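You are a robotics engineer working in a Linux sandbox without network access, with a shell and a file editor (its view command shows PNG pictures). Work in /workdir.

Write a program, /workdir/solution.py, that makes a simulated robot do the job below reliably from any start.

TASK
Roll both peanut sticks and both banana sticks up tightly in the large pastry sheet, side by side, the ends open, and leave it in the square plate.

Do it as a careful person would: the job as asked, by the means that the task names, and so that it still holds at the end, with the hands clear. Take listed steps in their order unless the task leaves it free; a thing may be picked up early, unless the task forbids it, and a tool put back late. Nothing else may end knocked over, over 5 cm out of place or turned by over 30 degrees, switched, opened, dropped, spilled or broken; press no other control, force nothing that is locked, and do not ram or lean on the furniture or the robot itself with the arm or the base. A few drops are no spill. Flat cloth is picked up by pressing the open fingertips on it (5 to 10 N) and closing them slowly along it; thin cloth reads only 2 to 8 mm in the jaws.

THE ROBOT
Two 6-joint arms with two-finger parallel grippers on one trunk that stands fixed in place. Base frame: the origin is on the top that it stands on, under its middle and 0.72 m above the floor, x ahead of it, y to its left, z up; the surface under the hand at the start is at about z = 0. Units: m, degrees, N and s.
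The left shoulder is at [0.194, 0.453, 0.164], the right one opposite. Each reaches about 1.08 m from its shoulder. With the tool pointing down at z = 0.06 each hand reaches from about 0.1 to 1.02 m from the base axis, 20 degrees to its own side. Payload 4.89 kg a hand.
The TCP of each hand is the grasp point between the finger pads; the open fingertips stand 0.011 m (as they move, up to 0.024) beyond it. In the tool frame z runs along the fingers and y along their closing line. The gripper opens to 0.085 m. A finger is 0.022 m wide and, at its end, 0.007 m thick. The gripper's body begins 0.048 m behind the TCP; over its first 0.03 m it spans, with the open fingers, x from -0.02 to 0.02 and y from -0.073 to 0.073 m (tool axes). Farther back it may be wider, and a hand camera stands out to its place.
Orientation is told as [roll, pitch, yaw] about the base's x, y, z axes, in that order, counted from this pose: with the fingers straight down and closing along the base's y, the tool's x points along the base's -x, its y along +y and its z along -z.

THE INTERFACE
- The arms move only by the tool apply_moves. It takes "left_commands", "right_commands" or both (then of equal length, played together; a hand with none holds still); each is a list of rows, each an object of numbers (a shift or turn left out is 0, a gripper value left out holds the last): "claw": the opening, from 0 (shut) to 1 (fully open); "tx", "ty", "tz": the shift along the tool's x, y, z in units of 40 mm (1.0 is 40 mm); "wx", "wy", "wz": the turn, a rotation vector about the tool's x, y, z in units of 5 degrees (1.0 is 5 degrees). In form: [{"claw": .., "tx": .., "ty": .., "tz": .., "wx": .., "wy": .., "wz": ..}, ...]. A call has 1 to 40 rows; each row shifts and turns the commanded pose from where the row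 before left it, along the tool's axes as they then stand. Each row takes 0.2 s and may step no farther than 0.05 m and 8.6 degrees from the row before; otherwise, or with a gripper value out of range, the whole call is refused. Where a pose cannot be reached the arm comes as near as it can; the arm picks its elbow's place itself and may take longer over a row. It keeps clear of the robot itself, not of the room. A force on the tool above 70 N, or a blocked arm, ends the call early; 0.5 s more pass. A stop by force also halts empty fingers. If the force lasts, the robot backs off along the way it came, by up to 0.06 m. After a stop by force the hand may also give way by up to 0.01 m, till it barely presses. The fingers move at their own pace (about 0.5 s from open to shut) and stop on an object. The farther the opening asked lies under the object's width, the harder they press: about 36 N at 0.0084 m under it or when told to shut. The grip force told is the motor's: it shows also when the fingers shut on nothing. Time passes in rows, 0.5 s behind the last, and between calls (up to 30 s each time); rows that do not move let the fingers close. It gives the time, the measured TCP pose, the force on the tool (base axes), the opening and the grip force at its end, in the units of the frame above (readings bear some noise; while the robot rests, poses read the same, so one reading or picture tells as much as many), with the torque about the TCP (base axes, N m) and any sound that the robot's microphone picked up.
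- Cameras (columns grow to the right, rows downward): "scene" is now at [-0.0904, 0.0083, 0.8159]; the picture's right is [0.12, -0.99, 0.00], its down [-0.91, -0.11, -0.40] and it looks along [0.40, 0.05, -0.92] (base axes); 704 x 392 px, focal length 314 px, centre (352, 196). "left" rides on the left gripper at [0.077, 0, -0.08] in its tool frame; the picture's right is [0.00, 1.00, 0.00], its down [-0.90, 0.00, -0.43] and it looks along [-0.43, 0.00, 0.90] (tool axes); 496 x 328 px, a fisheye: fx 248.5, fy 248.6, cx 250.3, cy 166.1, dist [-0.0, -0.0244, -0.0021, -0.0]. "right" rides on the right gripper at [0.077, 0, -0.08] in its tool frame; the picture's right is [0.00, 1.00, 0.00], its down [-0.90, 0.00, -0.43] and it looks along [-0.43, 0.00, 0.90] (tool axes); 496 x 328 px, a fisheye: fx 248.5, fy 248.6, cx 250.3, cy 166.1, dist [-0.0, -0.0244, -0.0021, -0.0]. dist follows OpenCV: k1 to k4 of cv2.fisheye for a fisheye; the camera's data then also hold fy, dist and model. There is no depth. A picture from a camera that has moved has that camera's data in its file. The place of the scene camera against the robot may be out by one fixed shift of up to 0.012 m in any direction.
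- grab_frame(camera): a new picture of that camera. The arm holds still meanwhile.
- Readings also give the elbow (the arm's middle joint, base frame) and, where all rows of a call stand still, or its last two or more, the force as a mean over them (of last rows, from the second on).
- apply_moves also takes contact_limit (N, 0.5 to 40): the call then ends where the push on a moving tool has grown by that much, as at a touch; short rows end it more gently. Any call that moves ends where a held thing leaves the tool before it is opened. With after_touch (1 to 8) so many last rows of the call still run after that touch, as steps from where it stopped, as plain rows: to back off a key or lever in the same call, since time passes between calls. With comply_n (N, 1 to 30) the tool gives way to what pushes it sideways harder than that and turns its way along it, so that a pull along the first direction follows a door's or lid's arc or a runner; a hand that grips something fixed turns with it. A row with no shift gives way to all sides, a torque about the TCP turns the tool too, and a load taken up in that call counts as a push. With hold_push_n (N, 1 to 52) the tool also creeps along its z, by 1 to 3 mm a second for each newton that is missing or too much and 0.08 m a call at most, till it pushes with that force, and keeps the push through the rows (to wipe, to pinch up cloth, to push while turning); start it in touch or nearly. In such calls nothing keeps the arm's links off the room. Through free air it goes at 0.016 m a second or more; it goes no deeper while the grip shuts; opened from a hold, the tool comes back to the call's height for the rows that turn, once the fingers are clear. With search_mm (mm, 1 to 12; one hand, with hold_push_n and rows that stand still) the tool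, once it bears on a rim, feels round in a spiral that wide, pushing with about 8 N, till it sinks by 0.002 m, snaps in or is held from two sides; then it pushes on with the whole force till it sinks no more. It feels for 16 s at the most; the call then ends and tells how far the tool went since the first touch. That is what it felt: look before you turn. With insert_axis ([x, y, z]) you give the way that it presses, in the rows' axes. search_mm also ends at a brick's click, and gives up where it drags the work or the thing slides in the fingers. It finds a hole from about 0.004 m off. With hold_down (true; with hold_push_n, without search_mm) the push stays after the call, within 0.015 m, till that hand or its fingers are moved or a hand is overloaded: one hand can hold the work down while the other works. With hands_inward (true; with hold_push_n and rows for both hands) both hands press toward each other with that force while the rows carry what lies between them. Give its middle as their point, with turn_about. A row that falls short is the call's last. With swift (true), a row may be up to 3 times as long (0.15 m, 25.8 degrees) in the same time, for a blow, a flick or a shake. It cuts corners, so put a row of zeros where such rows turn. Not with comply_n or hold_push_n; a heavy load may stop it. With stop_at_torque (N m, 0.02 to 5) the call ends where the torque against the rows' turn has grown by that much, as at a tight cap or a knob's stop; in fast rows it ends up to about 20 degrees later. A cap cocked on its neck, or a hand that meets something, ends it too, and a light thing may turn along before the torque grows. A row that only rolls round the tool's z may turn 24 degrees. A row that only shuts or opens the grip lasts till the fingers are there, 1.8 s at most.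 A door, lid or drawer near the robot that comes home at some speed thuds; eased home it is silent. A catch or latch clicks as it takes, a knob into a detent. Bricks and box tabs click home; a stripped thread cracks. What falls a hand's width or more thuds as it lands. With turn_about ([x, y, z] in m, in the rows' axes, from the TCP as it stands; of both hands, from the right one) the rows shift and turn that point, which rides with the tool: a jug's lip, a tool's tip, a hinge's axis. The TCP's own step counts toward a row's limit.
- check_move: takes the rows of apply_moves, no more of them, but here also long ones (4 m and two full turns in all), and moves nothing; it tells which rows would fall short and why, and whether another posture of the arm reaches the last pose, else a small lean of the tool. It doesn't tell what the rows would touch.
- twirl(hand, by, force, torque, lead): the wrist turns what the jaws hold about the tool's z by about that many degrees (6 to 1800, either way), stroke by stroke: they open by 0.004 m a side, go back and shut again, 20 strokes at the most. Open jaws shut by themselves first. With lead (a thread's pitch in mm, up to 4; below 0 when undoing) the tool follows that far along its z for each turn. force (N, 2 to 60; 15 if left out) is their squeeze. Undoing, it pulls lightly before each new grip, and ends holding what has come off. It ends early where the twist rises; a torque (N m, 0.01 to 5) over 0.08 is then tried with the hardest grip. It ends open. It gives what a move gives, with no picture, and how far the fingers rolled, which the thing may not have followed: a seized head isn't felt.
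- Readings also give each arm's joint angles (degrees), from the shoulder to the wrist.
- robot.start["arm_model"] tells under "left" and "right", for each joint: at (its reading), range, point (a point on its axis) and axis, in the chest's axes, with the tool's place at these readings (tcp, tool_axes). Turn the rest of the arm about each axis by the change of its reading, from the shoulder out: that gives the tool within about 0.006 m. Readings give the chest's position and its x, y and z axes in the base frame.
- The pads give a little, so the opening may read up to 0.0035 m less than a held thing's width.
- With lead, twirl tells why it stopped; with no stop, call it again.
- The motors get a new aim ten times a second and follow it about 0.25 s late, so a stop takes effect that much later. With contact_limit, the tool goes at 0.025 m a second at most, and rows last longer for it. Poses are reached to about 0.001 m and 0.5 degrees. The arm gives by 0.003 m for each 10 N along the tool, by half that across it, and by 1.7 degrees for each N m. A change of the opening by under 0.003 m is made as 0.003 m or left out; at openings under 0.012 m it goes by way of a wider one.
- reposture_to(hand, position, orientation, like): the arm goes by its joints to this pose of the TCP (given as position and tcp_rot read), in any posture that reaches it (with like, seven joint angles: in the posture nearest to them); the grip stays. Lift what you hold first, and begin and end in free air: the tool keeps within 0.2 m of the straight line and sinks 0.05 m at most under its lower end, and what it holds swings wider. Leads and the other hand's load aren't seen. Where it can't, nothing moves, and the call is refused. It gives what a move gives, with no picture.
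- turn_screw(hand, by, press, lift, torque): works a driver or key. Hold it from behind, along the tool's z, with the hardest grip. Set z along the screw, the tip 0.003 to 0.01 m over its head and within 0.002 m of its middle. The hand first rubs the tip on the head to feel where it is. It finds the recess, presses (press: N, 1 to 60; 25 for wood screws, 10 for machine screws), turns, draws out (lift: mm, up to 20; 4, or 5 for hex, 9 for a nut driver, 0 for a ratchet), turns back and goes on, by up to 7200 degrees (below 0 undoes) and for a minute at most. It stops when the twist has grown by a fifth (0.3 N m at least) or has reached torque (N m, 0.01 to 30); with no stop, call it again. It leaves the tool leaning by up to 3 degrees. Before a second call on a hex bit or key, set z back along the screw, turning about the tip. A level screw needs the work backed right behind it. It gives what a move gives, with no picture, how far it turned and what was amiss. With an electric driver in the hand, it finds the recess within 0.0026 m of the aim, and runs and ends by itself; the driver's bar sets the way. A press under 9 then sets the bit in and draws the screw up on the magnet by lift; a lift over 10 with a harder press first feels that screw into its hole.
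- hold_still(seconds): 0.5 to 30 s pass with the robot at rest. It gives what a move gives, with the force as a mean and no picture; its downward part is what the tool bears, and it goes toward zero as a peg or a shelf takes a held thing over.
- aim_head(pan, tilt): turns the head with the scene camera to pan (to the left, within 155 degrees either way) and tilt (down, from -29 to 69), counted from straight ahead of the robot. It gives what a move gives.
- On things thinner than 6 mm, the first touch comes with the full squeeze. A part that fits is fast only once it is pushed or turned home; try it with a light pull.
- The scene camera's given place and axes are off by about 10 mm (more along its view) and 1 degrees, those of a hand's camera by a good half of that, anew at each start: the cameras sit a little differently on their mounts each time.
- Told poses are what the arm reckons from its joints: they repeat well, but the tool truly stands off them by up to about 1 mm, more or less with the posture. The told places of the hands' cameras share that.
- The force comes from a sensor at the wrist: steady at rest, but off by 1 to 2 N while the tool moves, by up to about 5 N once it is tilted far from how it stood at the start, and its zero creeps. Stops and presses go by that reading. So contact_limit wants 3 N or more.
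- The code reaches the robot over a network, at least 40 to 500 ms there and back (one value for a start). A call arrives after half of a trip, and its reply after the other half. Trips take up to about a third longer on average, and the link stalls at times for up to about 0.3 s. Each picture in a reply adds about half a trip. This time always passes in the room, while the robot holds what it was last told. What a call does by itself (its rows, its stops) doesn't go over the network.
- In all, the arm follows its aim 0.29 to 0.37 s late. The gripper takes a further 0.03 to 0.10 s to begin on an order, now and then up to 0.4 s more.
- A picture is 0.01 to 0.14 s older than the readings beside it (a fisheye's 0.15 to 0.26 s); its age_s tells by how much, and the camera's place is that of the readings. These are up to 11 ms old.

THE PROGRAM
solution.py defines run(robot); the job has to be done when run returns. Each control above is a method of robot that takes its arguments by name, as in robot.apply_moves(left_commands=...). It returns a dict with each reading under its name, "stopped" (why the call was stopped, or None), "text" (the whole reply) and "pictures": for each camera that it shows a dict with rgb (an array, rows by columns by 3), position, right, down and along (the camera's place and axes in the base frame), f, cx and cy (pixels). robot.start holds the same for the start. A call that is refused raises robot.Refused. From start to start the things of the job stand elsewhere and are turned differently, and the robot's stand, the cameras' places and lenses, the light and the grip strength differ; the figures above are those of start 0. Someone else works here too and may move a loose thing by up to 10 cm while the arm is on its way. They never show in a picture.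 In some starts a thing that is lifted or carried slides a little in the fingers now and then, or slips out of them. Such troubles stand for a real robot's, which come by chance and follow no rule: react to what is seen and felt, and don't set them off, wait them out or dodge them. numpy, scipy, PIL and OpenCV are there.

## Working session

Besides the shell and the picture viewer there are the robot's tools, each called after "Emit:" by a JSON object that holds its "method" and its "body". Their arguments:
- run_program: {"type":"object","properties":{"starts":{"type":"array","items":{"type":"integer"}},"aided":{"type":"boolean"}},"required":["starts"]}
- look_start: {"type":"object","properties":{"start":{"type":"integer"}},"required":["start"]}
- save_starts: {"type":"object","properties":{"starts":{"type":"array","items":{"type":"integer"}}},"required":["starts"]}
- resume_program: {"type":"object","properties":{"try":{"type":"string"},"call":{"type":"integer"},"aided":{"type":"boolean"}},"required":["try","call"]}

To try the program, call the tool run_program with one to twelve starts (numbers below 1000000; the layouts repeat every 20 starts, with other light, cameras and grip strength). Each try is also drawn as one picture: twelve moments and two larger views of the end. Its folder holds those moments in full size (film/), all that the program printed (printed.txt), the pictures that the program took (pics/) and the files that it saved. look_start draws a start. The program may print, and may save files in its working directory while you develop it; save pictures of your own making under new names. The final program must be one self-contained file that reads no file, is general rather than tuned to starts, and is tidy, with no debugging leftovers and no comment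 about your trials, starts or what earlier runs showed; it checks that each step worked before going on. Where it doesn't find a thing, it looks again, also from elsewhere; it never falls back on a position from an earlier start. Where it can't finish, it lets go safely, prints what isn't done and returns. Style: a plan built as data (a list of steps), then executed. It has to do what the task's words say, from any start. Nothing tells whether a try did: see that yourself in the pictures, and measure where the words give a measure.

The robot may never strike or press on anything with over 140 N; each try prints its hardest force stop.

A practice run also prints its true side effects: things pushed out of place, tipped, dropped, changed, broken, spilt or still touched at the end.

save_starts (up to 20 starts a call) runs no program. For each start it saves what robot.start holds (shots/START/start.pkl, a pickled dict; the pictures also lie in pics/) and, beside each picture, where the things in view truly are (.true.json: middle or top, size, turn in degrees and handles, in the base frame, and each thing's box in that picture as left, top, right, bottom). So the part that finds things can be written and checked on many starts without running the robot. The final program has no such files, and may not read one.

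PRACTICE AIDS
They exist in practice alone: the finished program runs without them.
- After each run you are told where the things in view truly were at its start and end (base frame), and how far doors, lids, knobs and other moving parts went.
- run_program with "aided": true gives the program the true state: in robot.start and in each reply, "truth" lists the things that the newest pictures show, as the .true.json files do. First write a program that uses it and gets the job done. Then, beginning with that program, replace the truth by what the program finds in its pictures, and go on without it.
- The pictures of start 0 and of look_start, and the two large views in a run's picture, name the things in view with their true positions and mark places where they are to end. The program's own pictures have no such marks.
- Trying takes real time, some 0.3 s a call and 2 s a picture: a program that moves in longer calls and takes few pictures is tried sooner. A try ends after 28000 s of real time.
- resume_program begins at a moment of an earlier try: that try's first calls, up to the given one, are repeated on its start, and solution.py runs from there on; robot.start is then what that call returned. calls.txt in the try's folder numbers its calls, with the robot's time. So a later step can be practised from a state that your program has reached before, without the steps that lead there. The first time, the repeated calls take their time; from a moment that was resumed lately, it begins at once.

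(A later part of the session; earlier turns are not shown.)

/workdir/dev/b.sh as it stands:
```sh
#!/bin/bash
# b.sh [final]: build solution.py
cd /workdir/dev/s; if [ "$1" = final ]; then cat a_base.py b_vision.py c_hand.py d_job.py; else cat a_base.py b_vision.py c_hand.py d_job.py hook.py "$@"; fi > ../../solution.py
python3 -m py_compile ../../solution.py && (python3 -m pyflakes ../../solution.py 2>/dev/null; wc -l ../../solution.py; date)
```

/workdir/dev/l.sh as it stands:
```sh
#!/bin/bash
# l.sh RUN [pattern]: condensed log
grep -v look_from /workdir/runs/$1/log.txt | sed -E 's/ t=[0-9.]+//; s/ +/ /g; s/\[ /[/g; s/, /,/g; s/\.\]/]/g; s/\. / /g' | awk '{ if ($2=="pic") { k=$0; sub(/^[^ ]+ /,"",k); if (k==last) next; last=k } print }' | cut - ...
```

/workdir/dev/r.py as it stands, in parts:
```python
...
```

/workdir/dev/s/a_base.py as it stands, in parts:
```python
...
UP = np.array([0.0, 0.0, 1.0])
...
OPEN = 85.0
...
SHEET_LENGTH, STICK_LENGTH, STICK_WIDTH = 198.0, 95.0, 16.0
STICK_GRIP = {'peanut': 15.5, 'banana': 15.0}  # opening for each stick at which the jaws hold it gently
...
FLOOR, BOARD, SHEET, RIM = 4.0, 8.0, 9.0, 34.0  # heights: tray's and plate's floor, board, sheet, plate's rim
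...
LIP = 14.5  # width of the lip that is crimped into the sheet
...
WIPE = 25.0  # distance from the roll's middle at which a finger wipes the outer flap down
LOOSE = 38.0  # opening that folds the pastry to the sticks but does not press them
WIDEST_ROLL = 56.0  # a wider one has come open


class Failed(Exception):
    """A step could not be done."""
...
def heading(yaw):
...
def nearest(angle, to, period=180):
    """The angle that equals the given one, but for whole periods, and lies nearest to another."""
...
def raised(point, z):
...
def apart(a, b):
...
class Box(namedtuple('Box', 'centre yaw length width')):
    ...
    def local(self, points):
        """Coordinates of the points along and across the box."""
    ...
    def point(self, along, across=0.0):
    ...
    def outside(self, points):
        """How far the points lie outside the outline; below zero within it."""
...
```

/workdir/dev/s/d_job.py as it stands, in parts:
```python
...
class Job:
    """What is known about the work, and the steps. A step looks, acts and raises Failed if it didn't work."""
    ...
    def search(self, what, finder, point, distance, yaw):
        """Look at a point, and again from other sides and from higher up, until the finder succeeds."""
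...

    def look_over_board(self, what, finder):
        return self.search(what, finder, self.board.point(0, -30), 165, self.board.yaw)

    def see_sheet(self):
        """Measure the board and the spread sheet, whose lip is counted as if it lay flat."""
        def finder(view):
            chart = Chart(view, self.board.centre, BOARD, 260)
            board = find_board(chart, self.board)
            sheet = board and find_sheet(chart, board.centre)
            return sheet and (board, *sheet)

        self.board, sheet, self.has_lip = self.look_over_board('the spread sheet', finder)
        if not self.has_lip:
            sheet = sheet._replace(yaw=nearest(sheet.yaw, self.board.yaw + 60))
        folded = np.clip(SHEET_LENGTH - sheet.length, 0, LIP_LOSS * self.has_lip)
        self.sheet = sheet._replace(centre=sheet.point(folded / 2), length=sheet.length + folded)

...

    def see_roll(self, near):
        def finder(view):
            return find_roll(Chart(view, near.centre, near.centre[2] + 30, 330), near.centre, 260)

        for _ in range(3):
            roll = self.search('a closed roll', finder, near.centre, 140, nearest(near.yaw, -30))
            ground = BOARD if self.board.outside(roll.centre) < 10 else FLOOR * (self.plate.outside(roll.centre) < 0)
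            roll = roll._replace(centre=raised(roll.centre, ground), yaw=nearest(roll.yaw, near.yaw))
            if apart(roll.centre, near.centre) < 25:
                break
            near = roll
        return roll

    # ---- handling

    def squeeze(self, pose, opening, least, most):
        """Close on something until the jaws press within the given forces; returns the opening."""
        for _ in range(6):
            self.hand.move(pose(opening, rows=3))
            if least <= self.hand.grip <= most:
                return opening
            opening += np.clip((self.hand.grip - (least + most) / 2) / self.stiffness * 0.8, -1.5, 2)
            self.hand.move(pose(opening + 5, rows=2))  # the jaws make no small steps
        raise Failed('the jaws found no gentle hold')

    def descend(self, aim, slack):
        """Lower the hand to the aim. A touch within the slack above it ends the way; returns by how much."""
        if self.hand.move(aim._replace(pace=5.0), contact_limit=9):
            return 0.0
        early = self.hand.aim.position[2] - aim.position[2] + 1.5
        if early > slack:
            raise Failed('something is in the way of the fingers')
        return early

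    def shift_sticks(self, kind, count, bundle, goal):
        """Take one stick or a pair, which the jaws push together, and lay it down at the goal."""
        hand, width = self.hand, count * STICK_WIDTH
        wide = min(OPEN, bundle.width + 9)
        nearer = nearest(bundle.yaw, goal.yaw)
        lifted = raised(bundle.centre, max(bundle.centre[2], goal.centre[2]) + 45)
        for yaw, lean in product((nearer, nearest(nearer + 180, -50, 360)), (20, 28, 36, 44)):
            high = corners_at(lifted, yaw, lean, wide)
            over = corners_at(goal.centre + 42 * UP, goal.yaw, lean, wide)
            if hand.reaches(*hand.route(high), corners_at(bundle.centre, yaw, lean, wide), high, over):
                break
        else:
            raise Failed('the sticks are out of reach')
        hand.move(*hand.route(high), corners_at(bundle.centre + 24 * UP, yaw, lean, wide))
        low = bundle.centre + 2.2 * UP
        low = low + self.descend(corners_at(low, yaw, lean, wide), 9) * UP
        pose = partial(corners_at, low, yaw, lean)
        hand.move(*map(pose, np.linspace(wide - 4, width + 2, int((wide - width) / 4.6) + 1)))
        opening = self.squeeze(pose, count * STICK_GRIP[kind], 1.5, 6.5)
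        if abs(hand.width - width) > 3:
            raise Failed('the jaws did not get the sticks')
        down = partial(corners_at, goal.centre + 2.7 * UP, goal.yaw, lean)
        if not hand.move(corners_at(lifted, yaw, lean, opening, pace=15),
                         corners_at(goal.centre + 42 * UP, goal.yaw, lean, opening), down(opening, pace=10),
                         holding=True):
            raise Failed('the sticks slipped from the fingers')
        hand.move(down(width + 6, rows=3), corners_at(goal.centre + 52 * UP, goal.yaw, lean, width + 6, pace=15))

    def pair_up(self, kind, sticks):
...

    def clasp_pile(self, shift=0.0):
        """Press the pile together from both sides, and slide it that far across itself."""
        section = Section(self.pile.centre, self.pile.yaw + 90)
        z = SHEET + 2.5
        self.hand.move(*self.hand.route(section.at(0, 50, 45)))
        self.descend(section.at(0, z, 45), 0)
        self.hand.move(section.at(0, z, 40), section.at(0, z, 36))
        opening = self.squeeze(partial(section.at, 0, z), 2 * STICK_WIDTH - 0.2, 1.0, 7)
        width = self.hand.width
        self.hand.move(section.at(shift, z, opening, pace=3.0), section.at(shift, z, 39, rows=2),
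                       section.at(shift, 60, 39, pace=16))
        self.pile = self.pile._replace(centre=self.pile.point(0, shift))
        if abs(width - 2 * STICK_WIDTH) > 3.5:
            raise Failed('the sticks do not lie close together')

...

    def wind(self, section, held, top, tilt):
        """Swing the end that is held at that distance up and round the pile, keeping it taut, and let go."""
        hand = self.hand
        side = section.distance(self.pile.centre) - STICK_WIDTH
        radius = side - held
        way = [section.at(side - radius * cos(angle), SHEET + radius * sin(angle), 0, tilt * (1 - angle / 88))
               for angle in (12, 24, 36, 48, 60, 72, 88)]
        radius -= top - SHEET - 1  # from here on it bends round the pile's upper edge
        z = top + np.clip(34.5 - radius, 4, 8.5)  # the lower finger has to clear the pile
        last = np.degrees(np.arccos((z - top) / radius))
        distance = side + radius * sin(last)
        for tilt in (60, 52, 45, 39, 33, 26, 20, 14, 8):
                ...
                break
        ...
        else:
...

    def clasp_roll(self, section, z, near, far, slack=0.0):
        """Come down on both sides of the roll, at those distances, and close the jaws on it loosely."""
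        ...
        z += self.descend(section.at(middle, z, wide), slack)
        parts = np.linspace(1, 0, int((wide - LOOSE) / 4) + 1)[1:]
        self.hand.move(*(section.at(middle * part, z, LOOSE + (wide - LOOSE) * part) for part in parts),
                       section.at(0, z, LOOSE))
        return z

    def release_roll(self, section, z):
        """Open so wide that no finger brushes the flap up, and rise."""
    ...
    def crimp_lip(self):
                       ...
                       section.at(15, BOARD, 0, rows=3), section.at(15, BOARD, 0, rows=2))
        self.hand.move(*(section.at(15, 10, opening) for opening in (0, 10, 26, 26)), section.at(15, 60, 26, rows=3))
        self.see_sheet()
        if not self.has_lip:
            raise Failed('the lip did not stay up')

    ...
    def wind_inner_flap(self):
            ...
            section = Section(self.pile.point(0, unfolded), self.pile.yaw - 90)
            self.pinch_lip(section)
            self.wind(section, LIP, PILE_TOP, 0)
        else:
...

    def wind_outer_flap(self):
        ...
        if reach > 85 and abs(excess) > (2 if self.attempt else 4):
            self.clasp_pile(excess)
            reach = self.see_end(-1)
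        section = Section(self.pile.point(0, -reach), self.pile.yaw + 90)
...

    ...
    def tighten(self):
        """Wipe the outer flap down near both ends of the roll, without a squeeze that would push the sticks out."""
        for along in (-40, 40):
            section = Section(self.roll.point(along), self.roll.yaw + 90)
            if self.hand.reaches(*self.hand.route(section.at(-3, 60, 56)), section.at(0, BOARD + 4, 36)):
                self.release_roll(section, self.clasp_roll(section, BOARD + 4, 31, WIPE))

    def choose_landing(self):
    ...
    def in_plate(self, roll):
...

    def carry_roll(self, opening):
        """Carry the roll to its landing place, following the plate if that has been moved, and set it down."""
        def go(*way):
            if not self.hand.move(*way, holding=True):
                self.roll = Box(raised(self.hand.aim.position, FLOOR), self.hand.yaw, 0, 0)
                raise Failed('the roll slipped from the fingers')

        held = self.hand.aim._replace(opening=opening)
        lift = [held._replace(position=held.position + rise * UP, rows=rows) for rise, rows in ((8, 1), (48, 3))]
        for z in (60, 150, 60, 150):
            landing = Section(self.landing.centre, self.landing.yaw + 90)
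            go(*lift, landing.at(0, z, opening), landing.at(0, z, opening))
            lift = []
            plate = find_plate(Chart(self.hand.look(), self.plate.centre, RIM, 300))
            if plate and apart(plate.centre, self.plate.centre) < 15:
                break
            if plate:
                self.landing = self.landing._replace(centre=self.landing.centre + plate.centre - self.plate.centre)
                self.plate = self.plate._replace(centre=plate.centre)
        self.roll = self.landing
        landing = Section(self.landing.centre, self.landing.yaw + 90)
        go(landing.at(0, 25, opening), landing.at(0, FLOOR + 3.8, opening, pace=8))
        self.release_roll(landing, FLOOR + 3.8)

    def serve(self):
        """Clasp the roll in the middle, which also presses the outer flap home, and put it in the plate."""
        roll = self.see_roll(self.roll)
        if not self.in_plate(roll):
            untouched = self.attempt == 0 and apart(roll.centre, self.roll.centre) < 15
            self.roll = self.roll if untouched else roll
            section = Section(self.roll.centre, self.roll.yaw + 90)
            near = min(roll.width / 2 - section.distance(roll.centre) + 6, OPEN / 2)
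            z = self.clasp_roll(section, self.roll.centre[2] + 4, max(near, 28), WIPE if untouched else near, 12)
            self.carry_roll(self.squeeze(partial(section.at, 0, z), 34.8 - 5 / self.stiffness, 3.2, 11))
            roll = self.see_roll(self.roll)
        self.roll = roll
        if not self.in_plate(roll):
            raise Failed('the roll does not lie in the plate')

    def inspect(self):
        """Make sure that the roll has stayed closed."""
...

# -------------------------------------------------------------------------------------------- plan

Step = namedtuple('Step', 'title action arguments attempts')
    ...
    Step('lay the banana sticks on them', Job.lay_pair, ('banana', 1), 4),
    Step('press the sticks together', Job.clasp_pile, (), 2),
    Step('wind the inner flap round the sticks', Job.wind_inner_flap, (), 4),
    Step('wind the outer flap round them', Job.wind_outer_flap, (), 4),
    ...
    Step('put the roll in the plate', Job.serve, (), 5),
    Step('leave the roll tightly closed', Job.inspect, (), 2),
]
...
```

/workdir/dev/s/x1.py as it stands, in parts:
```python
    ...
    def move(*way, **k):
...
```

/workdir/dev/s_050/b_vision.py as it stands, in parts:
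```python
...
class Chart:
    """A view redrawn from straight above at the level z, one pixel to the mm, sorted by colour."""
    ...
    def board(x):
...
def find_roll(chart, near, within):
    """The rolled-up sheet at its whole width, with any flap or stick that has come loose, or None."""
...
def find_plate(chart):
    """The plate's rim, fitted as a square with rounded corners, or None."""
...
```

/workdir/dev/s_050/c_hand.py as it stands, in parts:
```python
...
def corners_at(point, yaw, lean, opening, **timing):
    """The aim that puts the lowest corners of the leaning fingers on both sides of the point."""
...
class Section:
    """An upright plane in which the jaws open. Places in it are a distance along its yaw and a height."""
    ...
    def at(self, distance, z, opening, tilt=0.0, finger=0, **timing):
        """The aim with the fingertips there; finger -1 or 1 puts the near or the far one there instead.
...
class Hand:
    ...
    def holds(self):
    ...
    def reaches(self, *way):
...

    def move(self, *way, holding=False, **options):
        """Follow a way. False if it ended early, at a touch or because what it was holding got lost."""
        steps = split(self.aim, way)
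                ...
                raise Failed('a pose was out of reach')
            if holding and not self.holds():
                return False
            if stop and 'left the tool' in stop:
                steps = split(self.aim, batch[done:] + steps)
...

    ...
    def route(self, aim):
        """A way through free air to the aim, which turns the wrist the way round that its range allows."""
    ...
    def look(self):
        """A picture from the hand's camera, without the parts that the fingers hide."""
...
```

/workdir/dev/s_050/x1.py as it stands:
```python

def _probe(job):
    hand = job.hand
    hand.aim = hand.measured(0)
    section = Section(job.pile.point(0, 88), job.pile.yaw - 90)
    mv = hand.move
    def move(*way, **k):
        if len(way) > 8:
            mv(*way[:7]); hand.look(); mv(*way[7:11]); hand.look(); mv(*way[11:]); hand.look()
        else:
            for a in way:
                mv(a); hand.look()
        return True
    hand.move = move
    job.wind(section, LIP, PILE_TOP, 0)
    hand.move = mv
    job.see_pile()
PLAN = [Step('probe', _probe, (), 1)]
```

```bash
cd /workdir/dev; cp -r s s_053; cd s; python3 - <<'EOF'
import re
def sub(f, a, b):
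    s = open(f).read()
    assert s.count(a) == 1, (f, a, s.count(a))
    open(f, 'w').write(s.replace(a, b))

sub('a_base.py', "WIDEST_ROLL = 56.0  # a wider one has come open\n",
    "ROLL_GRIP = 34.8  # width of the roll between jaws that hold it\nWIDEST_ROLL = 56.0  # a wider one has come open\n")

sub('c_hand.py', '''    def move(self, *way, holding=False, **options):
        """Follow a way. False if it ended early, at a touch or because what it was holding got lost."""''',
'''    def move(self, *way, **options):
        """Follow a way. False if it ended early at a touch."""''')
sub('c_hand.py', '''            if holding and not self.holds():
                return False
''', '')

J = 'd_job.py'
sub(J, '''        self.board, sheet, self.has_lip = self.look_over_board('the spread sheet', finder)
        if not self.has_lip:''', '''        self.board, sheet, dented = self.search('the spread sheet', finder, self.board.point(0, -30), 165, self.board.yaw)
        self.has_lip = self.has_lip and dented
        if not self.has_lip:''')
sub(J, '''    def look_over_board(self, what, finder):
        return self.search(what, finder, self.board.point(0, -30), 165, self.board.yaw)

''', '')

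s = open(J).read()
a, b = s.index('    def see_roll(self, near):'), s.index('    # ---- handling')
s = s[:a] + '''    def see_roll(self):
        """The roll's outline. The middle of its filling counts as known, unless the roll lies elsewhere now."""
        def finder(view):
            return find_roll(Chart(view, near.centre, near.centre[2] + 30, 330), near.centre, 260)

        near = self.roll
        for _ in range(3):
            roll = self.search('a closed roll', finder, near.centre, 140, nearest(near.yaw, -30))
            ground = BOARD if self.board.outside(roll.centre) < 10 else FLOOR * (self.plate.outside(roll.centre) < 0)
            roll = roll._replace(centre=raised(roll.centre, ground), yaw=nearest(roll.yaw, near.yaw))
            if apart(roll.centre, near.centre) < 25:
                break
            near = roll
        if apart(roll.centre, self.roll.centre) > 15 or abs(roll.yaw - self.roll.yaw) > 12:
            self.roll = roll
        return roll

    def clear_of(self, outline):
        """How far from the roll's middle the near and the far finger pass its outline."""
        offset = self.roll.local(outline.centre)[1]
        return np.clip(outline.width / 2 + 6 + np.array([-offset, offset]), 28, OPEN / 2)

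''' + s[b:]

a, b = s.index('    def squeeze(self'), s.index('    def descend(self')
s = s[:a] + '''    def squeeze(self, pose, opening, forces, narrowest):
        """Close on something until the jaws press within the given forces; returns the opening."""
        for _ in range(6):
            self.hand.move(pose(opening, rows=3))
            if self.hand.width < narrowest:
                raise Failed('the jaws close too far')
            if forces[0] <= self.hand.grip <= forces[1]:
                return opening
            opening += np.clip((self.hand.grip - np.mean(forces)) / self.stiffness * 0.8, -1.5, 2)
            self.hand.move(pose(opening + 5, rows=2))  # the jaws make no small steps
        raise Failed('the jaws found no gentle hold')

    def shut_on_sheet(self, *way):
        """Follow a way that ends with the jaws shut, and make sure that the sheet is between them."""
        self.hand.move(*way)
        if not self.hand.holds():
            raise Failed('the jaws did not get the sheet')
        self.stiffness = np.clip(self.hand.grip / 8.4, 2, 6)

    def try_lift(self):
        """Raise what the jaws hold a little, and set it down again if it slips."""
        held = self.hand.aim
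        self.hand.move(held._replace(position=held.position + 8 * UP, rows=2))
        if not self.hand.holds():
            self.hand.move(held._replace(rows=2))
            raise Failed('the fingers slip')

''' + s[b:]
open(J, 'w').write(s)

sub(J, '''    def descend(self, aim, slack):''', '''    def descend(self, aim, slack=np.inf):''')
sub(J, '''        opening = self.squeeze(pose, count * STICK_GRIP[kind], 1.5, 6.5)
        if abs(hand.width - width) > 3:
            raise Failed('the jaws did not get the sticks')
        down = partial(corners_at, goal.centre + 2.7 * UP, goal.yaw, lean)
        if not hand.move(corners_at(lifted, yaw, lean, opening, pace=15),
                         corners_at(goal.centre + 42 * UP, goal.yaw, lean, opening), down(opening, pace=10),
                         holding=True):
            raise Failed('the sticks slipped from the fingers')
        hand.move(down(width + 6, rows=3), corners_at(goal.centre + 52 * UP, goal.yaw, lean, width + 6, pace=15))
''', '''        opening = self.squeeze(pose, count * STICK_GRIP[kind], (1.5, 6.5), width - 3)
        if hand.width > width + 3:
            raise Failed('the sticks lie askew in the jaws')
        self.try_lift()

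        def above_goal(height, opening, **timing):
            return corners_at(goal.centre + height * UP, goal.yaw, lean, opening, **timing)

        hand.move(corners_at(lifted, yaw, lean, opening, pace=15), above_goal(42, opening))
        height = 2.7 + self.descend(above_goal(2.7, opening))
        hand.move(above_goal(height, width + 6, rows=3), above_goal(52, width + 6, pace=15))
''')

s = open(J).read()
a, b = s.index('    def clasp_pile(self'), s.index('    def wind(self')
s = s[:a] + '''    def slide_pile(self, shift):
        """Clasp the pile and slide it, and the sheet with it, that far across itself."""
        hand, pose = self.hand, partial(Section(self.pile.centre, self.pile.yaw + 90).at, z=SHEET + 2.5)
        hand.move(*hand.route(pose(0, z=50, opening=45)))
        self.descend(pose(0, opening=45), 0)
        hand.move(pose(0, opening=40), pose(0, opening=36))
        opening = self.squeeze(lambda opening, rows: pose(0, opening=opening, rows=rows), 2 * STICK_WIDTH - 0.2, (1, 7), 29)
        hand.move(pose(shift, opening=opening, pace=3.0), pose(shift, opening=39, rows=2), pose(shift, z=60, opening=39, pace=16))
        self.pile = self.pile._replace(centre=self.pile.point(0, shift))

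    def scoop(self, section):
        """Slip one finger under the hanging end, lift it and shut the jaws on it."""
        hand, under = self.hand, partial(section.at, finger=-1)
        hand.move(*hand.route(section.at(5, 70, 22, -10)), under(-6, 30, 22, -20), under(-5, 8, 22, -20, pace=20))
        self.shut_on_sheet(under(-5, 2.3, 22, -20, rows=2), under(2, 2.4, 22, -20, rows=3), under(2.5, 6, 22, -23),
                           under(3.5, 10, 22, -27), under(7, 14, 22, -31), under(11, 16, 22, -35),
                           *(under(12, 16, opening, -35) for opening in (16, 10, 5, 0, 0)))

    def pinch_lip(self, section, z):
        """Shut the upright jaws on the standing lip, with their tips at that height."""
        self.shut_on_sheet(*self.hand.route(section.at(12, 60, 26)), section.at(12, 30, 26), section.at(12, z, 26, rows=3),
                           *(section.at(distance, z, opening)
                             for distance, opening in ((12.5, 18), (13, 11), (14, 5), (LIP, 0), (LIP, 0))))

    def pluck(self, section):
        """Pick up an end that lies flat: push its edge into a loop with one finger and shut on that."""
        hand, outer = self.hand, partial(section.at, finger=-1)
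        hand.move(*hand.route(outer(-4, 60, 40, -4)), outer(-4, 14, 40, -4), outer(-4, BOARD, 40, -4, rows=2))
        hand.move(hand.aim._replace(position=hand.aim.position + 12 * heading(section.yaw), rows=4), hold_push_n=3)
        way = ((8, 40), (10, 30), (12, 20), (14, 12), (16, 7), (18, 3), (20, 0), (20, 0))
        self.shut_on_sheet(*(outer(distance, SHEET + 0.7, opening) for distance, opening in way))

''' + s[b:]
s = s.replace('''        hand, pose = self.hand, partial(Section(self.pile.centre, self.pile.yaw + 90).at, z=SHEET + 2.5)
        hand.move(*hand.route(pose(0, z=50, opening=45)))
        self.descend(pose(0, opening=45), 0)
        hand.move(pose(0, opening=40), pose(0, opening=36))
        opening = self.squeeze(lambda opening, rows: pose(0, opening=opening, rows=rows), 2 * STICK_WIDTH - 0.2, (1, 7), 29)
        hand.move(pose(shift, opening=opening, pace=3.0), pose(shift, opening=39, rows=2), pose(shift, z=60, opening=39, pace=16))
''', '''        hand, at, z = self.hand, Section(self.pile.centre, self.pile.yaw + 90).at, SHEET + 2.5
        hand.move(*hand.route(at(0, 50, 45)))
        self.descend(at(0, z, 45), 0)
        hand.move(at(0, z, 40), at(0, z, 36))
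        opening = self.squeeze(partial(at, 0, z), 2 * STICK_WIDTH - 0.2, (1, 7), 2 * STICK_WIDTH - 3)
        hand.move(at(shift, z, opening, pace=3.0), at(shift, z, 39, rows=2), at(shift, 60, 39, pace=16))
''')
open(J, 'w').write(s)

sub(J, '''        parts = np.linspace(1, 0, int((wide - LOOSE) / 4) + 1)[1:]
        self.hand.move(*(section.at(middle * part, z, LOOSE + (wide - LOOSE) * part) for part in parts),
                       section.at(0, z, LOOSE))
''', '''        closed, ajar = section.at(0, z, LOOSE), LOOSE + 6  # the jaws stop exactly only while the hand stands still
        parts = np.linspace(1, 0, int((wide - ajar) / 4) + 1)[1:]
        self.hand.move(*(section.at(middle * part, z, ajar + (wide - ajar) * part) for part in parts),
                       closed._replace(opening=ajar, rows=2), closed._replace(rows=2))
''')

sub(J, '''        self.hand.move(*(section.at(15, 10, opening) for opening in (0, 10, 26, 26)), section.at(15, 60, 26, rows=3))
        self.see_sheet()
''', '''        self.hand.move(*(section.at(15, 10, opening) for opening in (0, 10, 26, 26)), section.at(15, 60, 26, rows=3))
        self.has_lip = True
        self.see_sheet()
''')
sub(J, "            self.pinch_lip(section)\n", "            self.pinch_lip(section, SHEET + 2 - 0.7 * self.attempt)\n")
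sub(J, "            self.clasp_pile(excess)\n", "            self.slide_pile(excess)\n")
sub(J, '''        for along in (-40, 40):
            section = Section(self.roll.point(along), self.roll.yaw + 90)
            if self.hand.reaches(*self.hand.route(section.at(-3, 60, 56)), section.at(0, BOARD + 4, 36)):
                self.release_roll(section, self.clasp_roll(section, BOARD + 4, 31, WIPE))
''', '''        near, far, slack = (*self.clear_of(self.see_roll()), 12) if self.attempt else (31, WIPE, 0)
        for along in (-40, 40):
            section, z = Section(self.roll.point(along), self.roll.yaw + 90), self.roll.centre[2] + 4
            if self.hand.reaches(*self.hand.route(section.at(-3, 60, 56)), section.at(0, z, 36)):
                self.release_roll(section, self.clasp_roll(section, z, near, far, slack))
''')

s = open(J).read()
a, b = s.index('    def carry_roll(self'), s.index('# -------------------------------------------------------------------------------------------- plan')
s = s[:a] + '''    def carry_roll(self, opening):
        """Carry the roll to its landing place, following the plate if that has been moved, and set it down."""
        hand = self.hand
        way = [hand.aim._replace(position=hand.aim.position + 40 * UP, rows=3)]
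        for z in (60, 150, 60, 150):
            over = Section(self.landing.centre, self.landing.yaw + 90).at(0, z, opening)
            hand.move(*way, over, over)
            way = []
            plate = find_plate(Chart(hand.look(), self.plate.centre, RIM, 300))
            if plate and apart(plate.centre, self.plate.centre) < 15:
                break
            if plate:
                self.landing = self.landing._replace(centre=self.landing.centre + plate.centre - self.plate.centre)
                self.plate = self.plate._replace(centre=plate.centre)
        self.roll = self.landing
        section = Section(self.landing.centre, self.landing.yaw + 90)
        hand.move(section.at(0, 40, opening))
        self.release_roll(section, FLOOR + 3.8 + self.descend(section.at(0, FLOOR + 3.8, opening)))

    def serve(self):
        """Clasp the roll in the middle, which also presses the outer flap home, and put it in the plate."""
        outline = self.see_roll()
        if self.in_plate(outline):
            return
        section = Section(self.roll.centre, self.roll.yaw + 90)
        near, far = self.clear_of(outline)
        z = self.clasp_roll(section, self.roll.centre[2] + 4, near, far if self.attempt else WIPE, 12)
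        narrowest = ROLL_GRIP - 1 - self.attempt  # jaws that close farther are making the pile buckle
        opening = self.squeeze(partial(section.at, 0, z), ROLL_GRIP - 5 / self.stiffness, (3.2, 11), narrowest)
        self.try_lift()
        self.carry_roll(opening)
        if not self.in_plate(self.see_roll()):
            raise Failed('the roll does not lie in the plate')

    def inspect(self):
        """Make sure that the roll has stayed closed, and else tighten it again."""
        if self.attempt:
            self.tighten()
        if self.see_roll().width > WIDEST_ROLL:
            raise Failed('the roll has come open')


''' + s[b:]
s = s.replace("    Step('press the sticks together', Job.clasp_pile, (), 2),\n", '')
s = s.replace("Job.inspect, (), 2)", "Job.inspect, (), 3)")
open(J, 'w').write(s)
EOF
cd /workdir; dev/b.sh; python3 dev/r.py 053_start514 128; cat dev/s/x1.py
```

```text
1228 ../../solution.py
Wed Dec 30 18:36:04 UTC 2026
1238 ../../solution.py
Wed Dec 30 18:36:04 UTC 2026
('put the roll in the plate', 128)

def _probe(job):
    hand = job.hand
    job.see_pile()
    mv = hand.move
    def move(*way, **k):
        r = mv(*way, **k)
        if hand.aim.opening < 40 or sys._getframe(1).f_code.co_name == 'release_roll': hand.look()
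        return r
    hand.move = move
    job.tighten()
    section = Section(job.roll.centre, job.roll.yaw + 90)
    z = job.clasp_roll(section, job.roll.centre[2] + 4, 28, WIPE, 12)
    job.squeeze(partial(section.at, 0, z), 34.8 - 5 / job.stiffness, 3.2, 11)
PLAN = [Step('probe', _probe, (), 1)]
```

```bash
cd /workdir; cat > dev/s/x1.py <<'EOF'

def _probe(job):
    hand = job.hand
    opening = 34.8 - 5 / job.stiffness
    hand.aim = hand.aim._replace(opening=opening)
    held = hand.aim
    hand.look()
    over = Section(job.landing.centre, job.landing.yaw + 90).at(0, 60, opening)
    hand.move(*[held._replace(position=held.position + rise * UP, rows=rows) for rise, rows in ((8, 1), (48, 3))], over, over)
    hand.look()
    hand.aim = hand.aim._replace(position=hand.aim.position - 0 * UP)
    job.roll = job.landing
    section = Section(job.landing.centre, job.landing.yaw + 90)
    hand.move(section.at(0, 40, opening))
    hand.look()
    job.release_roll(section, FLOOR + 3.8 + job.descend(section.at(0, FLOOR + 3.8, opening)))
PLAN = [Step('probe', _probe, (), 1), PLAN[-1]]
EOF
python3 dev/r.py 053_start514 135 x1.py
```

```text
1255 ../../solution.py
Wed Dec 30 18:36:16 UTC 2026
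('put the roll in the plate', 128)
```

Emit:
{"method": "resume_program", "body": {"try": "053_start514", "call": 135, "aided": true}}

```text
start 514: the program ran to its end; ended at 250 s after 27 calls; force stops 0; side effects: none; picture: runs/055_start514/film.png
truly, at the start (base frame, m): plate top [0.43, -0.251, 0.004], turned 90.0 degrees; large pastry sheet middle [0.203, -0.035, 0.008], its own corners [[0.104, 0.028, 0.008], [0.103, -0.097, 0.008], [0.301, -0.098, 0.008], [0.302, 0.027, 0.008]], 100% lying open; peanut stick middle [0.193, 0.244, 0.012], turned 0.0 degrees; peanut stick middle [0.193, 0.203, 0.012], turned 0.0 degrees; banana stick middle [0.193, 0.162, 0.012], turned 0.0 degrees; banana stick middle [0.193, 0.121, 0.012], turned 0.0 degrees; peanut roll middle [0.569, -0.019, 0.009], turned 106.0 degrees; container lid middle [0.586, -0.013, 0.003], turned 88.0 degrees; wide bowl middle [0.412, -0.027, 0.041], turned 90.0 degrees; pastry wrapper middle [0.448, -0.012, 0.01], its own corners [[0.467, -0.032, 0.02], [0.458, 0.011, 0.027], [0.431, 0.007, 0.004], [0.431, -0.038, 0.004]], 93% lying open; pastry wrapper middle [0.433, -0.04, 0.011], its own corners [[0.46, -0.059, 0.022], [0.446, -0.015, 0.009], [0.405, -0.023, 0.008], [0.416, -0.061, 0.01]], 100% lying open; pastry wrapper middle [0.434, -0.027, 0.008], its own corners [[0.467, -0.043, 0.022], [0.449, -0.004, 0.011], [0.402, -0.012, 0.006], [0.414, -0.051, 0.008]], 100% lying open; pastry wrapper middle [0.43, -0.034, 0.009], its own corners [[0.464, -0.052, 0.023], [0.443, -0.009, 0.008], [0.398, -0.016, 0.006], [0.412, -0.058, 0.008]], 100% lying open; pastry wrapper middle [0.431, -0.023, 0.007], its own corners [[0.466, -0.034, 0.02], [0.445, 0.006,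 0.012], [0.395, -0.015, 0.005], [0.413, -0.05, 0.008]], 100% lying open; pastry wrapper middle [0.425, -0.051, 0.008], its own corners [[0.449, -0.067, 0.019], [0.451, -0.029, 0.006], [0.395, -0.035, 0.005], [0.404, -0.072, 0.01]], 100% lying open; pastry wrapper middle [0.419, -0.034, 0.01], its own corners [[0.455, -0.038, 0.014], [0.427, -0.003, 0.006], [0.385, -0.029, 0.006], [0.407, -0.066, 0.01]], 100% lying open
truly, at the end (base frame, m): plate top [0.43, -0.251, 0.004], turned 90.0 degrees; large pastry sheet middle [0.423, -0.258, 0.01], its own corners [[0.518, -0.253, 0.027], [0.437, -0.163, 0.029], [0.361, -0.234, 0.012], [0.446, -0.32, 0.017]], 70% lying open; peanut stick middle [0.44, -0.244, 0.013], turned -48.0 degrees; peanut stick middle [0.409, -0.273, 0.013], turned -46.0 degrees; banana stick middle [0.458, -0.233, 0.013], turned -46.0 degrees; square plate middle [0.43, -0.251, 0.018], turned 90.0 degrees; peanut roll middle [0.481, -0.196, 0.009], turned 126.0 degrees; peanut roll middle [0.489, -0.191, 0.011], turned 129.0 degrees; pastry wrapper middle [0.425, -0.051, 0.008], its own corners [[0.449, -0.067, 0.019], [0.451, -0.029, 0.006], [0.395, -0.035, 0.005], [0.404, -0.072, 0.01]], 100% lying open; pastry wrapper middle [0.416, -0.047, 0.009], its own corners [[0.444, -0.064, 0.015], [0.437, -0.025, 0.008], [0.389, -0.031, 0.005], [0.393, -0.069, 0.01]], 100% lying open; pastry wrapper middle [0.433, -0.04, 0.011], its own corners [[0.46, -0.059, 0.022], [0.446, -0.015, 0.009], [0.405, -0.023, 0.008], [0.416, -0.061, 0.01]], 100% lying open; wide bowl middle [0.412, -0.027, 0.041], turned 90.0 degrees; pastry wrapper middle [0.412, -0.036, 0.01], its own corners [[0.441, -0.046, 0.012], [0.425, -0.01, 0.008], [0.386, -0.023, 0.006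], [0.403, -0.066, 0.01]], 100% lying open; pastry wrapper middle [0.419, -0.034, 0.01], its own corners [[0.455, -0.038, 0.014], [0.427, -0.003, 0.006], [0.385, -0.029, 0.006], [0.407, -0.066, 0.01]], 100% lying open; pastry wrapper middle [0.434, -0.027, 0.008], its own corners [[0.467, -0.043, 0.022], [0.449, -0.004, 0.011], [0.402, -0.012, 0.006], [0.414, -0.051, 0.008]], 100% lying open; peanut roll middle [0.569, -0.019, 0.009], turned 106.0 degrees
Could not leave the roll tightly closed: the roll has come open.
Could not leave the roll tightly closed: something is in the way of the fingers.
Could not leave the roll tightly closed: something is in the way of the fingers.
Not done: leave the roll tightly closed.
```

```bash
cd /workdir; dev/l.sh 055_start514 300 | head -60; ls runs/055_start514/*.png; python3 dev/side.py /tmp/a.png 3 0 496 0 328 1.0 $(ls runs/055_start514/v*.png | head -6)
```

```text
== probe call 135
[136] pic [[265,-37,46],[150,-56,67],[138,-35,70],[254,-12,54]] p[203 -33 32]y1/62 p[202 -48 17]y0/180 b[206 -48 41]y0/108 b[214 -33 54]y15/106
[137] _probe l13 p=[424.2 -253.3 83.5] r=[-0.2,0.1,-46.2] F=[0.3,0.3,-0.8] w=34.3 g=2.6 
[138] pic [[466,-300,64],[378,-219,58],[387,-199,71],[474,-281,77]] p[430 -250 20]y-47/60 p[419 -261 15]y-45/121 b[421 -260 32]y-49/139 b[437 -258 43]y-43/142
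[139] _probe l1 p=[423.9 -253.6 67.9] r=[-0.2,0.1,-46.1] F=[0.1,-0.3,0.3] w=33.6 g=0.1 stopped in row 1 (left hand): the held thing left the tool; the commanded pose is now the measured one
[140] pic [[517,-254,27],[437,-163,28],[382,-212,8],[459,-307,6]] p[440 -244 13]y-48/90 p[411 -268 13]y-44/180 b[411 -268 29]y-51/180 b[462 -230 14]y-46/29
[141] descend l8 p=[424.6 -253.4 61.4] r=[-0.4,-0.2,-46.1] F=[0.5,-0.2,0.1] w=33.6 g=0.2 stopped in row 4 (left hand): the force on the tool changed by as much as was asked; the commanded pose now li
[142] release_roll l5 p=[425.1 -252.7 79 ] r=[0.1,0.4,-46.1] F=[0.0,0.1,-0.5] w=60.5 g=0.1 
== leave the roll tightly closed call 142
[145] pic [[518,-253,27],[437,-163,28],[360,-232,11],[448,-317,20]] p[439 -244 13]y-48/90 p[411 -271 13]y-46/90 b[392 -287 14]y-45/45 b[458 -233 13]y-46
 seen a closed roll B(433.7,-242.9,34 y42.8 140.6x115.6)
!! Could not leave the roll tightly closed: the roll has come open.
[146] let_go l4 p=[431.7 -263.1 143.7] r=[0.1,0.5,-46.1] F=[0.3,0.0,-0.4] w=85.1 g=0.1 
 seen a closed roll B(434.3,-248.4,34 y42.7 138.8x113.6)
[151] clasp_roll l4 p=[404.5 -270.6 57.6] r=[-0.1,-0.2,42.7] F=[0.3,0.0,0.3] w=85.1 g=0.0 
[152] descend l8 p=[404.8 -270.4 31.7] r=[-0.5,0.0,42.7] F=[-0.4,-0.3,2.1] w=85.1 g=0.8 stopped in row 8 (left hand): the force on the tool changed by as much as was asked; the commanded pose now li
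!! Could not leave the roll tightly closed: something is in the way of the fingers.
[153] let_go l2 p=[404.8 -270.4 31.6] r=[-0.5,-0.1,42.8] F=[0.4,0.6,2.3] w=85.1 g=0.0 stopped in row 2 (left hand): the force on the tool changed by as much as was asked; the commanded pose now li
[154] let_go l8 p=[404.8 -269.9 109.8] r=[0.0,0.1,42.8] F=[0.3,-0.1,-0.7] w=85.1 g=0.2 
[157] pic [[518,-253,27],[437,-163,28],[361,-233,10],[447,-319,16]] p[440 -244 13]y-48/90 p[410 -271 13]y-45/90 b[393 -287 14]y-45/45 b[458 -233 13]y-46
 seen a closed roll B(434.4,-248.3,34 y42.8 139.6x112.4)
[159] clasp_roll l4 p=[404.1 -269.6 58.5] r=[0.5,0.1,42.8] F=[0.4,-0.3,0.7] w=85.1 g=0.1 
[160] descend l8 p=[404.2 -269.6 31.8] r=[-0.4,0.2,42.7] F=[-0.4,0.4,2.8] w=85.1 g=0.1 stopped in row 8 (left hand): the force on the tool changed by as much as was asked; the commanded pose now li
!! Could not leave the roll tightly closed: something is in the way of the fingers.
[161] let_go l8 p=[404.7 -269.7 109.4] r=[0.5,0.1,42.8] F=[0.4,-0.3,-0.4] w=85.1 g=0.1 
!! Not done: leave the roll tightly closed.
[162] check<run left hand would fall short: row 12,13,14,15,16,17,18,19,20,21,22 (row 12: joint 6 at its end (1 is at the shoulder); sho
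runs/055_start514/film.png
runs/055_start514/v136__probe.png
runs/055_start514/v138__probe.png
runs/055_start514/v140__probe.png
runs/055_start514/v145_inspect.png
runs/055_start514/v149_inspect.png
runs/055_start514/v157_inspect.png
```

View /tmp/a.png

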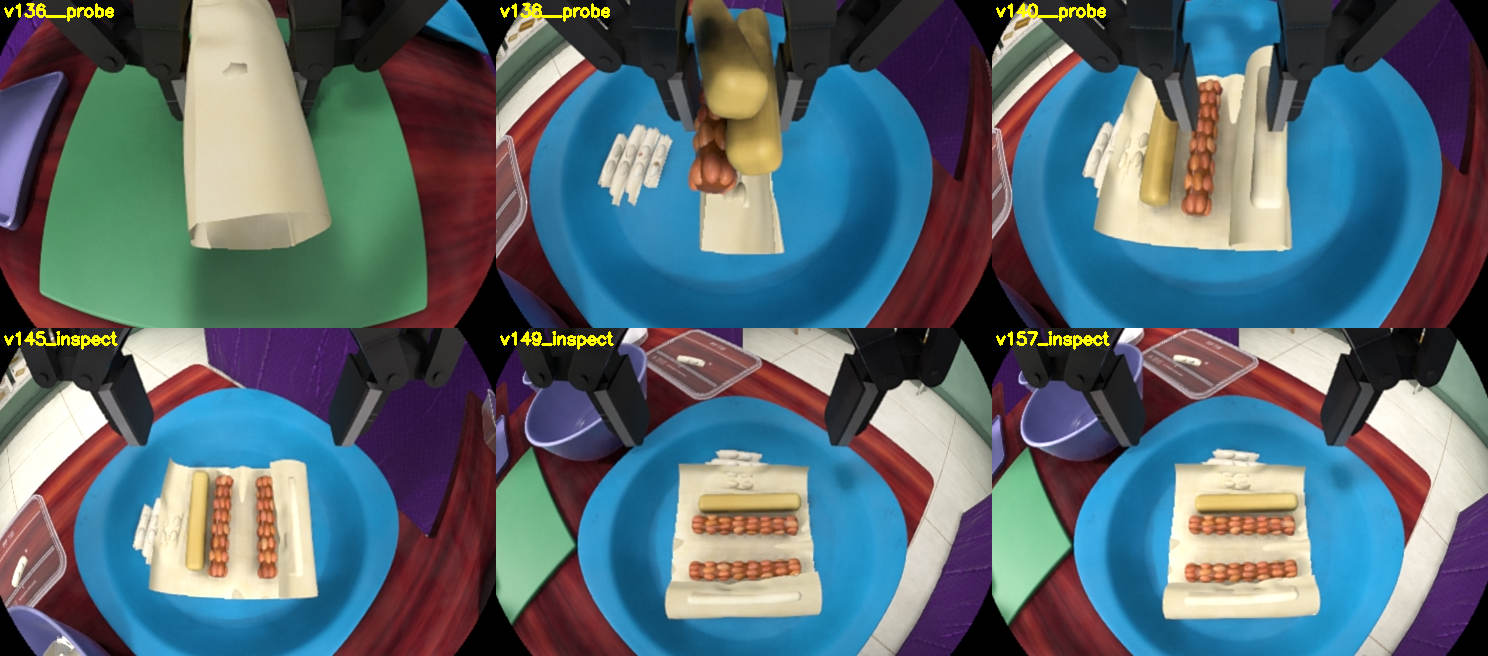

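```bash
cd /workdir; cat > dev/s/x1.py <<'EOF'

def _probe(job):
    hand = job.hand
    hand.aim = hand.aim._replace(opening=38)
    hand.look()
    section = Section(job.roll.centre, job.roll.yaw + 90)
    hand.move(section.at(0, 12, 34.8 - 5 / job.stiffness, rows=3))
    hand.look()
    hand.move(hand.aim._replace(rows=2))
    hand.look()
PLAN = [Step('probe', _probe, (), 1)]
EOF
python3 dev/r.py 053_start514 134 x1.py; cat dev/pile.py; python3 dev/pile.py runs/052_* | cut -c1-250 | head -90
```

```text
1249 ../../solution.py
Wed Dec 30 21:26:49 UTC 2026
('put the roll in the plate', 128)
# pile.py RUN...: sticks across the pile (aim frame) after laying, after the clasp, and after each flap
import sys, glob, pickle, numpy as np, re
for d in sys.argv[1:]:
    st = sorted(glob.glob(d + '/state*.pkl')); pile = None
    for s in st:
        p = pickle.load(open(s, 'rb'))['pile']
        if p is not None: pile = p; break
    if pile is None: continue
    c, y = pile[0], np.radians(pile[1]); v = np.array([-np.sin(y), np.cos(y), 0])
    fs = sorted(glob.glob(d + '/v*.pkl'))
    pick = [f for f in fs if 'lay_pair' in f][-1:] + [f for f in fs if 'inner' in f][:2] + [f for f in fs if 'close_roll' in f][:1]
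    o = []
    for f in pick:
        T = pickle.load(open(f, 'rb'))[3]
        if not T: continue
        T = T.get('things') if isinstance(T, dict) else T
        S = sorted([t for t in T if t['name'].endswith('stick')], key=lambda t: (t['name'][0] == 'b', np.array(t['centre']) @ v))
        o.append(' '.join(f"{t['name'][0]}{(np.array(t['centre'])*1000 - c) @ v:.1f}" + (f"/{t['tilt']}" if t['tilt'] > 2 else '') for t in S))
    if o: print(d[5:], ' | '.join(o))
052_start15 p-8.0 p8.8 b-8.0 b7.8 | p-8.0 p7.8 b-8.0 b8.8 | p-8.0 p8.8 b-8.0 b8.8 | p-8.0 p7.8 b-8.0 b7.8
052_start306 p-8.9 p8.4 b-8.6 b7.5 | p-8.5 p7.4 b-9.5 b7.5 | p-9.5 p7.4 b-9.5 b7.5 | p-9.6 p6.4 b-10.5 b6.5
052_start312 p-8.7 p7.3 b-8.8 b7.3 | p-8.6 p8.4 b-8.7 b8.3 | p-8.6 p8.4 b-8.7 b8.3 | p-8.6 p7.4 b-8.7 b7.3
052_start402 p-8.5 p8.5 b-7.5 b8.5 | p-7.5 p8.5 b-7.5 b8.5 | p-7.5 p8.5 b-7.5 b8.5 | p-7.5 p8.5 b-8.5 b8.5
052_start416 p-7.8 p8.3 b-7.8 b8.3 | p-8.8 p8.3 b-8.8 b8.3 | p-8.8 p8.3 b-8.8 b8.3 | p-8.8 p7.3 b-8.8 b8.2
052_start417 p-8.0 p9.0 b-8.0 b9.0 | p-8.0 p8.0 b-8.0 b8.0 | p-8.0 p8.0 b-8.0 b8.0 | p-9.0 p8.0 b-9.0 b8.0
052_start419 p-8.9 p8.2 b-7.8 b8.2 | p-7.8 p8.2 b-7.7 b8.3 | p-7.8 p9.2 b-7.7 b8.3 | p-7.8 p8.2 b-7.7 b8.3
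052_start435 p-7.8 p8.0 b-8.4 b8.3 | p-8.7 p8.0 b-8.4 b8.0 | p-8.7 p8.0 b-8.4 b8.0 | p-8.7 p8.0 b-8.4 b8.0
```

Emit:
{"method": "resume_program", "body": {"try": "053_start514", "call": 134, "aided": true}}

```text
start 514: the program ran to its end; ended at 218 s after 5 calls; force stops 0; side effects: peanutstick is still touched; big wrapper is still touched; picture: runs/056_start514/film.png
truly, at the start (base frame, m): plate top [0.43, -0.251, 0.004], turned 90.0 degrees; large pastry sheet middle [0.203, -0.035, 0.008], its own corners [[0.104, 0.028, 0.008], [0.103, -0.097, 0.008], [0.301, -0.098, 0.008], [0.302, 0.027, 0.008]], 100% lying open; peanut stick middle [0.193, 0.244, 0.012], turned 0.0 degrees; peanut stick middle [0.193, 0.203, 0.012], turned 0.0 degrees; banana stick middle [0.193, 0.162, 0.012], turned 0.0 degrees; banana stick middle [0.193, 0.121, 0.012], turned 0.0 degrees; peanut roll middle [0.569, -0.019, 0.009], turned 106.0 degrees; container lid middle [0.586, -0.013, 0.003], turned 88.0 degrees; wide bowl middle [0.412, -0.027, 0.041], turned 90.0 degrees; pastry wrapper middle [0.448, -0.012, 0.01], its own corners [[0.467, -0.032, 0.02], [0.458, 0.011, 0.027], [0.431, 0.007, 0.004], [0.431, -0.038, 0.004]], 93% lying open; pastry wrapper middle [0.433, -0.04, 0.011], its own corners [[0.46, -0.059, 0.022], [0.446, -0.015, 0.009], [0.405, -0.023, 0.008], [0.416, -0.061, 0.01]], 100% lying open; pastry wrapper middle [0.434, -0.027, 0.008], its own corners [[0.467, -0.043, 0.022], [0.449, -0.004, 0.011], [0.402, -0.012, 0.006], [0.414, -0.051, 0.008]], 100% lying open; pastry wrapper middle [0.43, -0.034, 0.009], its own corners [[0.464, -0.052, 0.023], [0.443, -0.009, 0.008], [0.398, -0.016, 0.006], [0.412, -0.058, 0.008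]], 100% lying open; pastry wrapper middle [0.431, -0.023, 0.007], its own corners [[0.466, -0.034, 0.02], [0.445, 0.006, 0.012], [0.395, -0.015, 0.005], [0.413, -0.05, 0.008]], 100% lying open; pastry wrapper middle [0.425, -0.051, 0.008], its own corners [[0.449, -0.067, 0.019], [0.451, -0.029, 0.006], [0.395, -0.035, 0.005], [0.404, -0.072, 0.01]], 100% lying open; pastry wrapper middle [0.419, -0.034, 0.01], its own corners [[0.455, -0.038, 0.014], [0.427, -0.003, 0.006], [0.385, -0.029, 0.006], [0.407, -0.066, 0.01]], 100% lying open
truly, at the end (base frame, m): plate top [0.43, -0.251, 0.004], turned 90.0 degrees; large pastry sheet middle [0.203, -0.039, 0.038], its own corners [[0.261, -0.042, 0.054], [0.148, -0.044, 0.046], [0.143, -0.023, 0.058], [0.263, -0.024, 0.057]], 25% lying open; rolling board middle [0.203, -0.035, 0.004], turned -90.0 degrees; wide bowl middle [0.412, -0.027, 0.041], turned 90.0 degrees; pastry wrapper middle [0.412, -0.036, 0.01], its own corners [[0.441, -0.046, 0.012], [0.425, -0.01, 0.008], [0.386, -0.023, 0.006], [0.403, -0.066, 0.01]], 100% lying open; pastry wrapper middle [0.419, -0.034, 0.01], its own corners [[0.455, -0.038, 0.014], [0.427, -0.003, 0.006], [0.385, -0.029, 0.006], [0.407, -0.066, 0.01]], 100% lying open; filling tray middle [0.193, 0.182, 0.006], turned -90.0 degrees; pastry wrapper middle [0.431, -0.023, 0.007], its own corners [[0.466, -0.034, 0.02], [0.445, 0.006, 0.012], [0.395, -0.015, 0.005], [0.413, -0.05, 0.008]], 100% lying open; pastry wrapper middle [0.433, -0.04, 0.011], its own corners [[0.46, -0.059, 0.022], [0.446, -0.015, 0.009], [0.405, -0.023, 0.008], [0.416, -0.061, 0.01]], 100% lying open; pastry wrapper middle [0.434, -0.027, 0.008], its own corners [[0.467, -0.043, 0.022], [0.449, -0.004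, 0.011], [0.402, -0.012, 0.006], [0.414, -0.051, 0.008]], 100% lying open; pastry wrapper middle [0.448, -0.012, 0.01], its own corners [[0.467, -0.032, 0.02], [0.458, 0.011, 0.027], [0.431, 0.007, 0.004], [0.431, -0.038, 0.004]], 93% lying open; ribbed bowl middle [0.42, 0.129, 0.041], turned 90.0 degrees; square plate middle [0.43, -0.251, 0.018], turned 90.0 degrees; peanut roll middle [0.464, -0.215, 0.009], turned 123.0 degrees; peanut roll middle [0.471, -0.204, 0.009], turned 123.0 degrees; peanut roll middle [0.48, -0.197, 0.009], turned 123.0 degrees
The roll lies in the plate.
```

```bash
cd /workdir; dev/l.sh 056_start514 300 | head -30; python3 dev/side.py /tmp/a.png 3 100 400 0 300 1.6 $(ls runs/056_start514/v*.png | head -6)
```

```text
== probe call 134
[135] pic [[263,-61,30],[145,-61,28],[140,-20,28],[264,-18,28]] p[203 -33 17]y0 p[202 -49 17]y0 b[204 -33 33]y0 b[204 -49 33]y0
[136] _probe l3 p=[203.2 -40.5 35.8] r=[-0.2,-0.2,0.5] F=[0.7,-0.4,0.2] w=33.3 g=5.6 
[137] pic [[261,-42,54],[148,-45,46],[143,-23,59],[263,-24,57]] p[204 -33 18]y0/28 p[204 -48 25]y1/62 b[204 -33 35]y1/179 b[202 -47 46]y4/48
[138] _probe l2 p=[203.2 -40.4 35.9] r=[-0.2,-0.1,0.5] F=[0.8,-0.3,0.0] w=33.3 g=5.9 
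[139] pic [[261,-42,54],[148,-44,46],[143,-23,58],[263,-24,57]] p[204 -33 18]y0/28 p[204 -48 25]y1/62 b[204 -33 35]y1/178 b[202 -47 46]y3/48
!! The roll lies in the plate.
```

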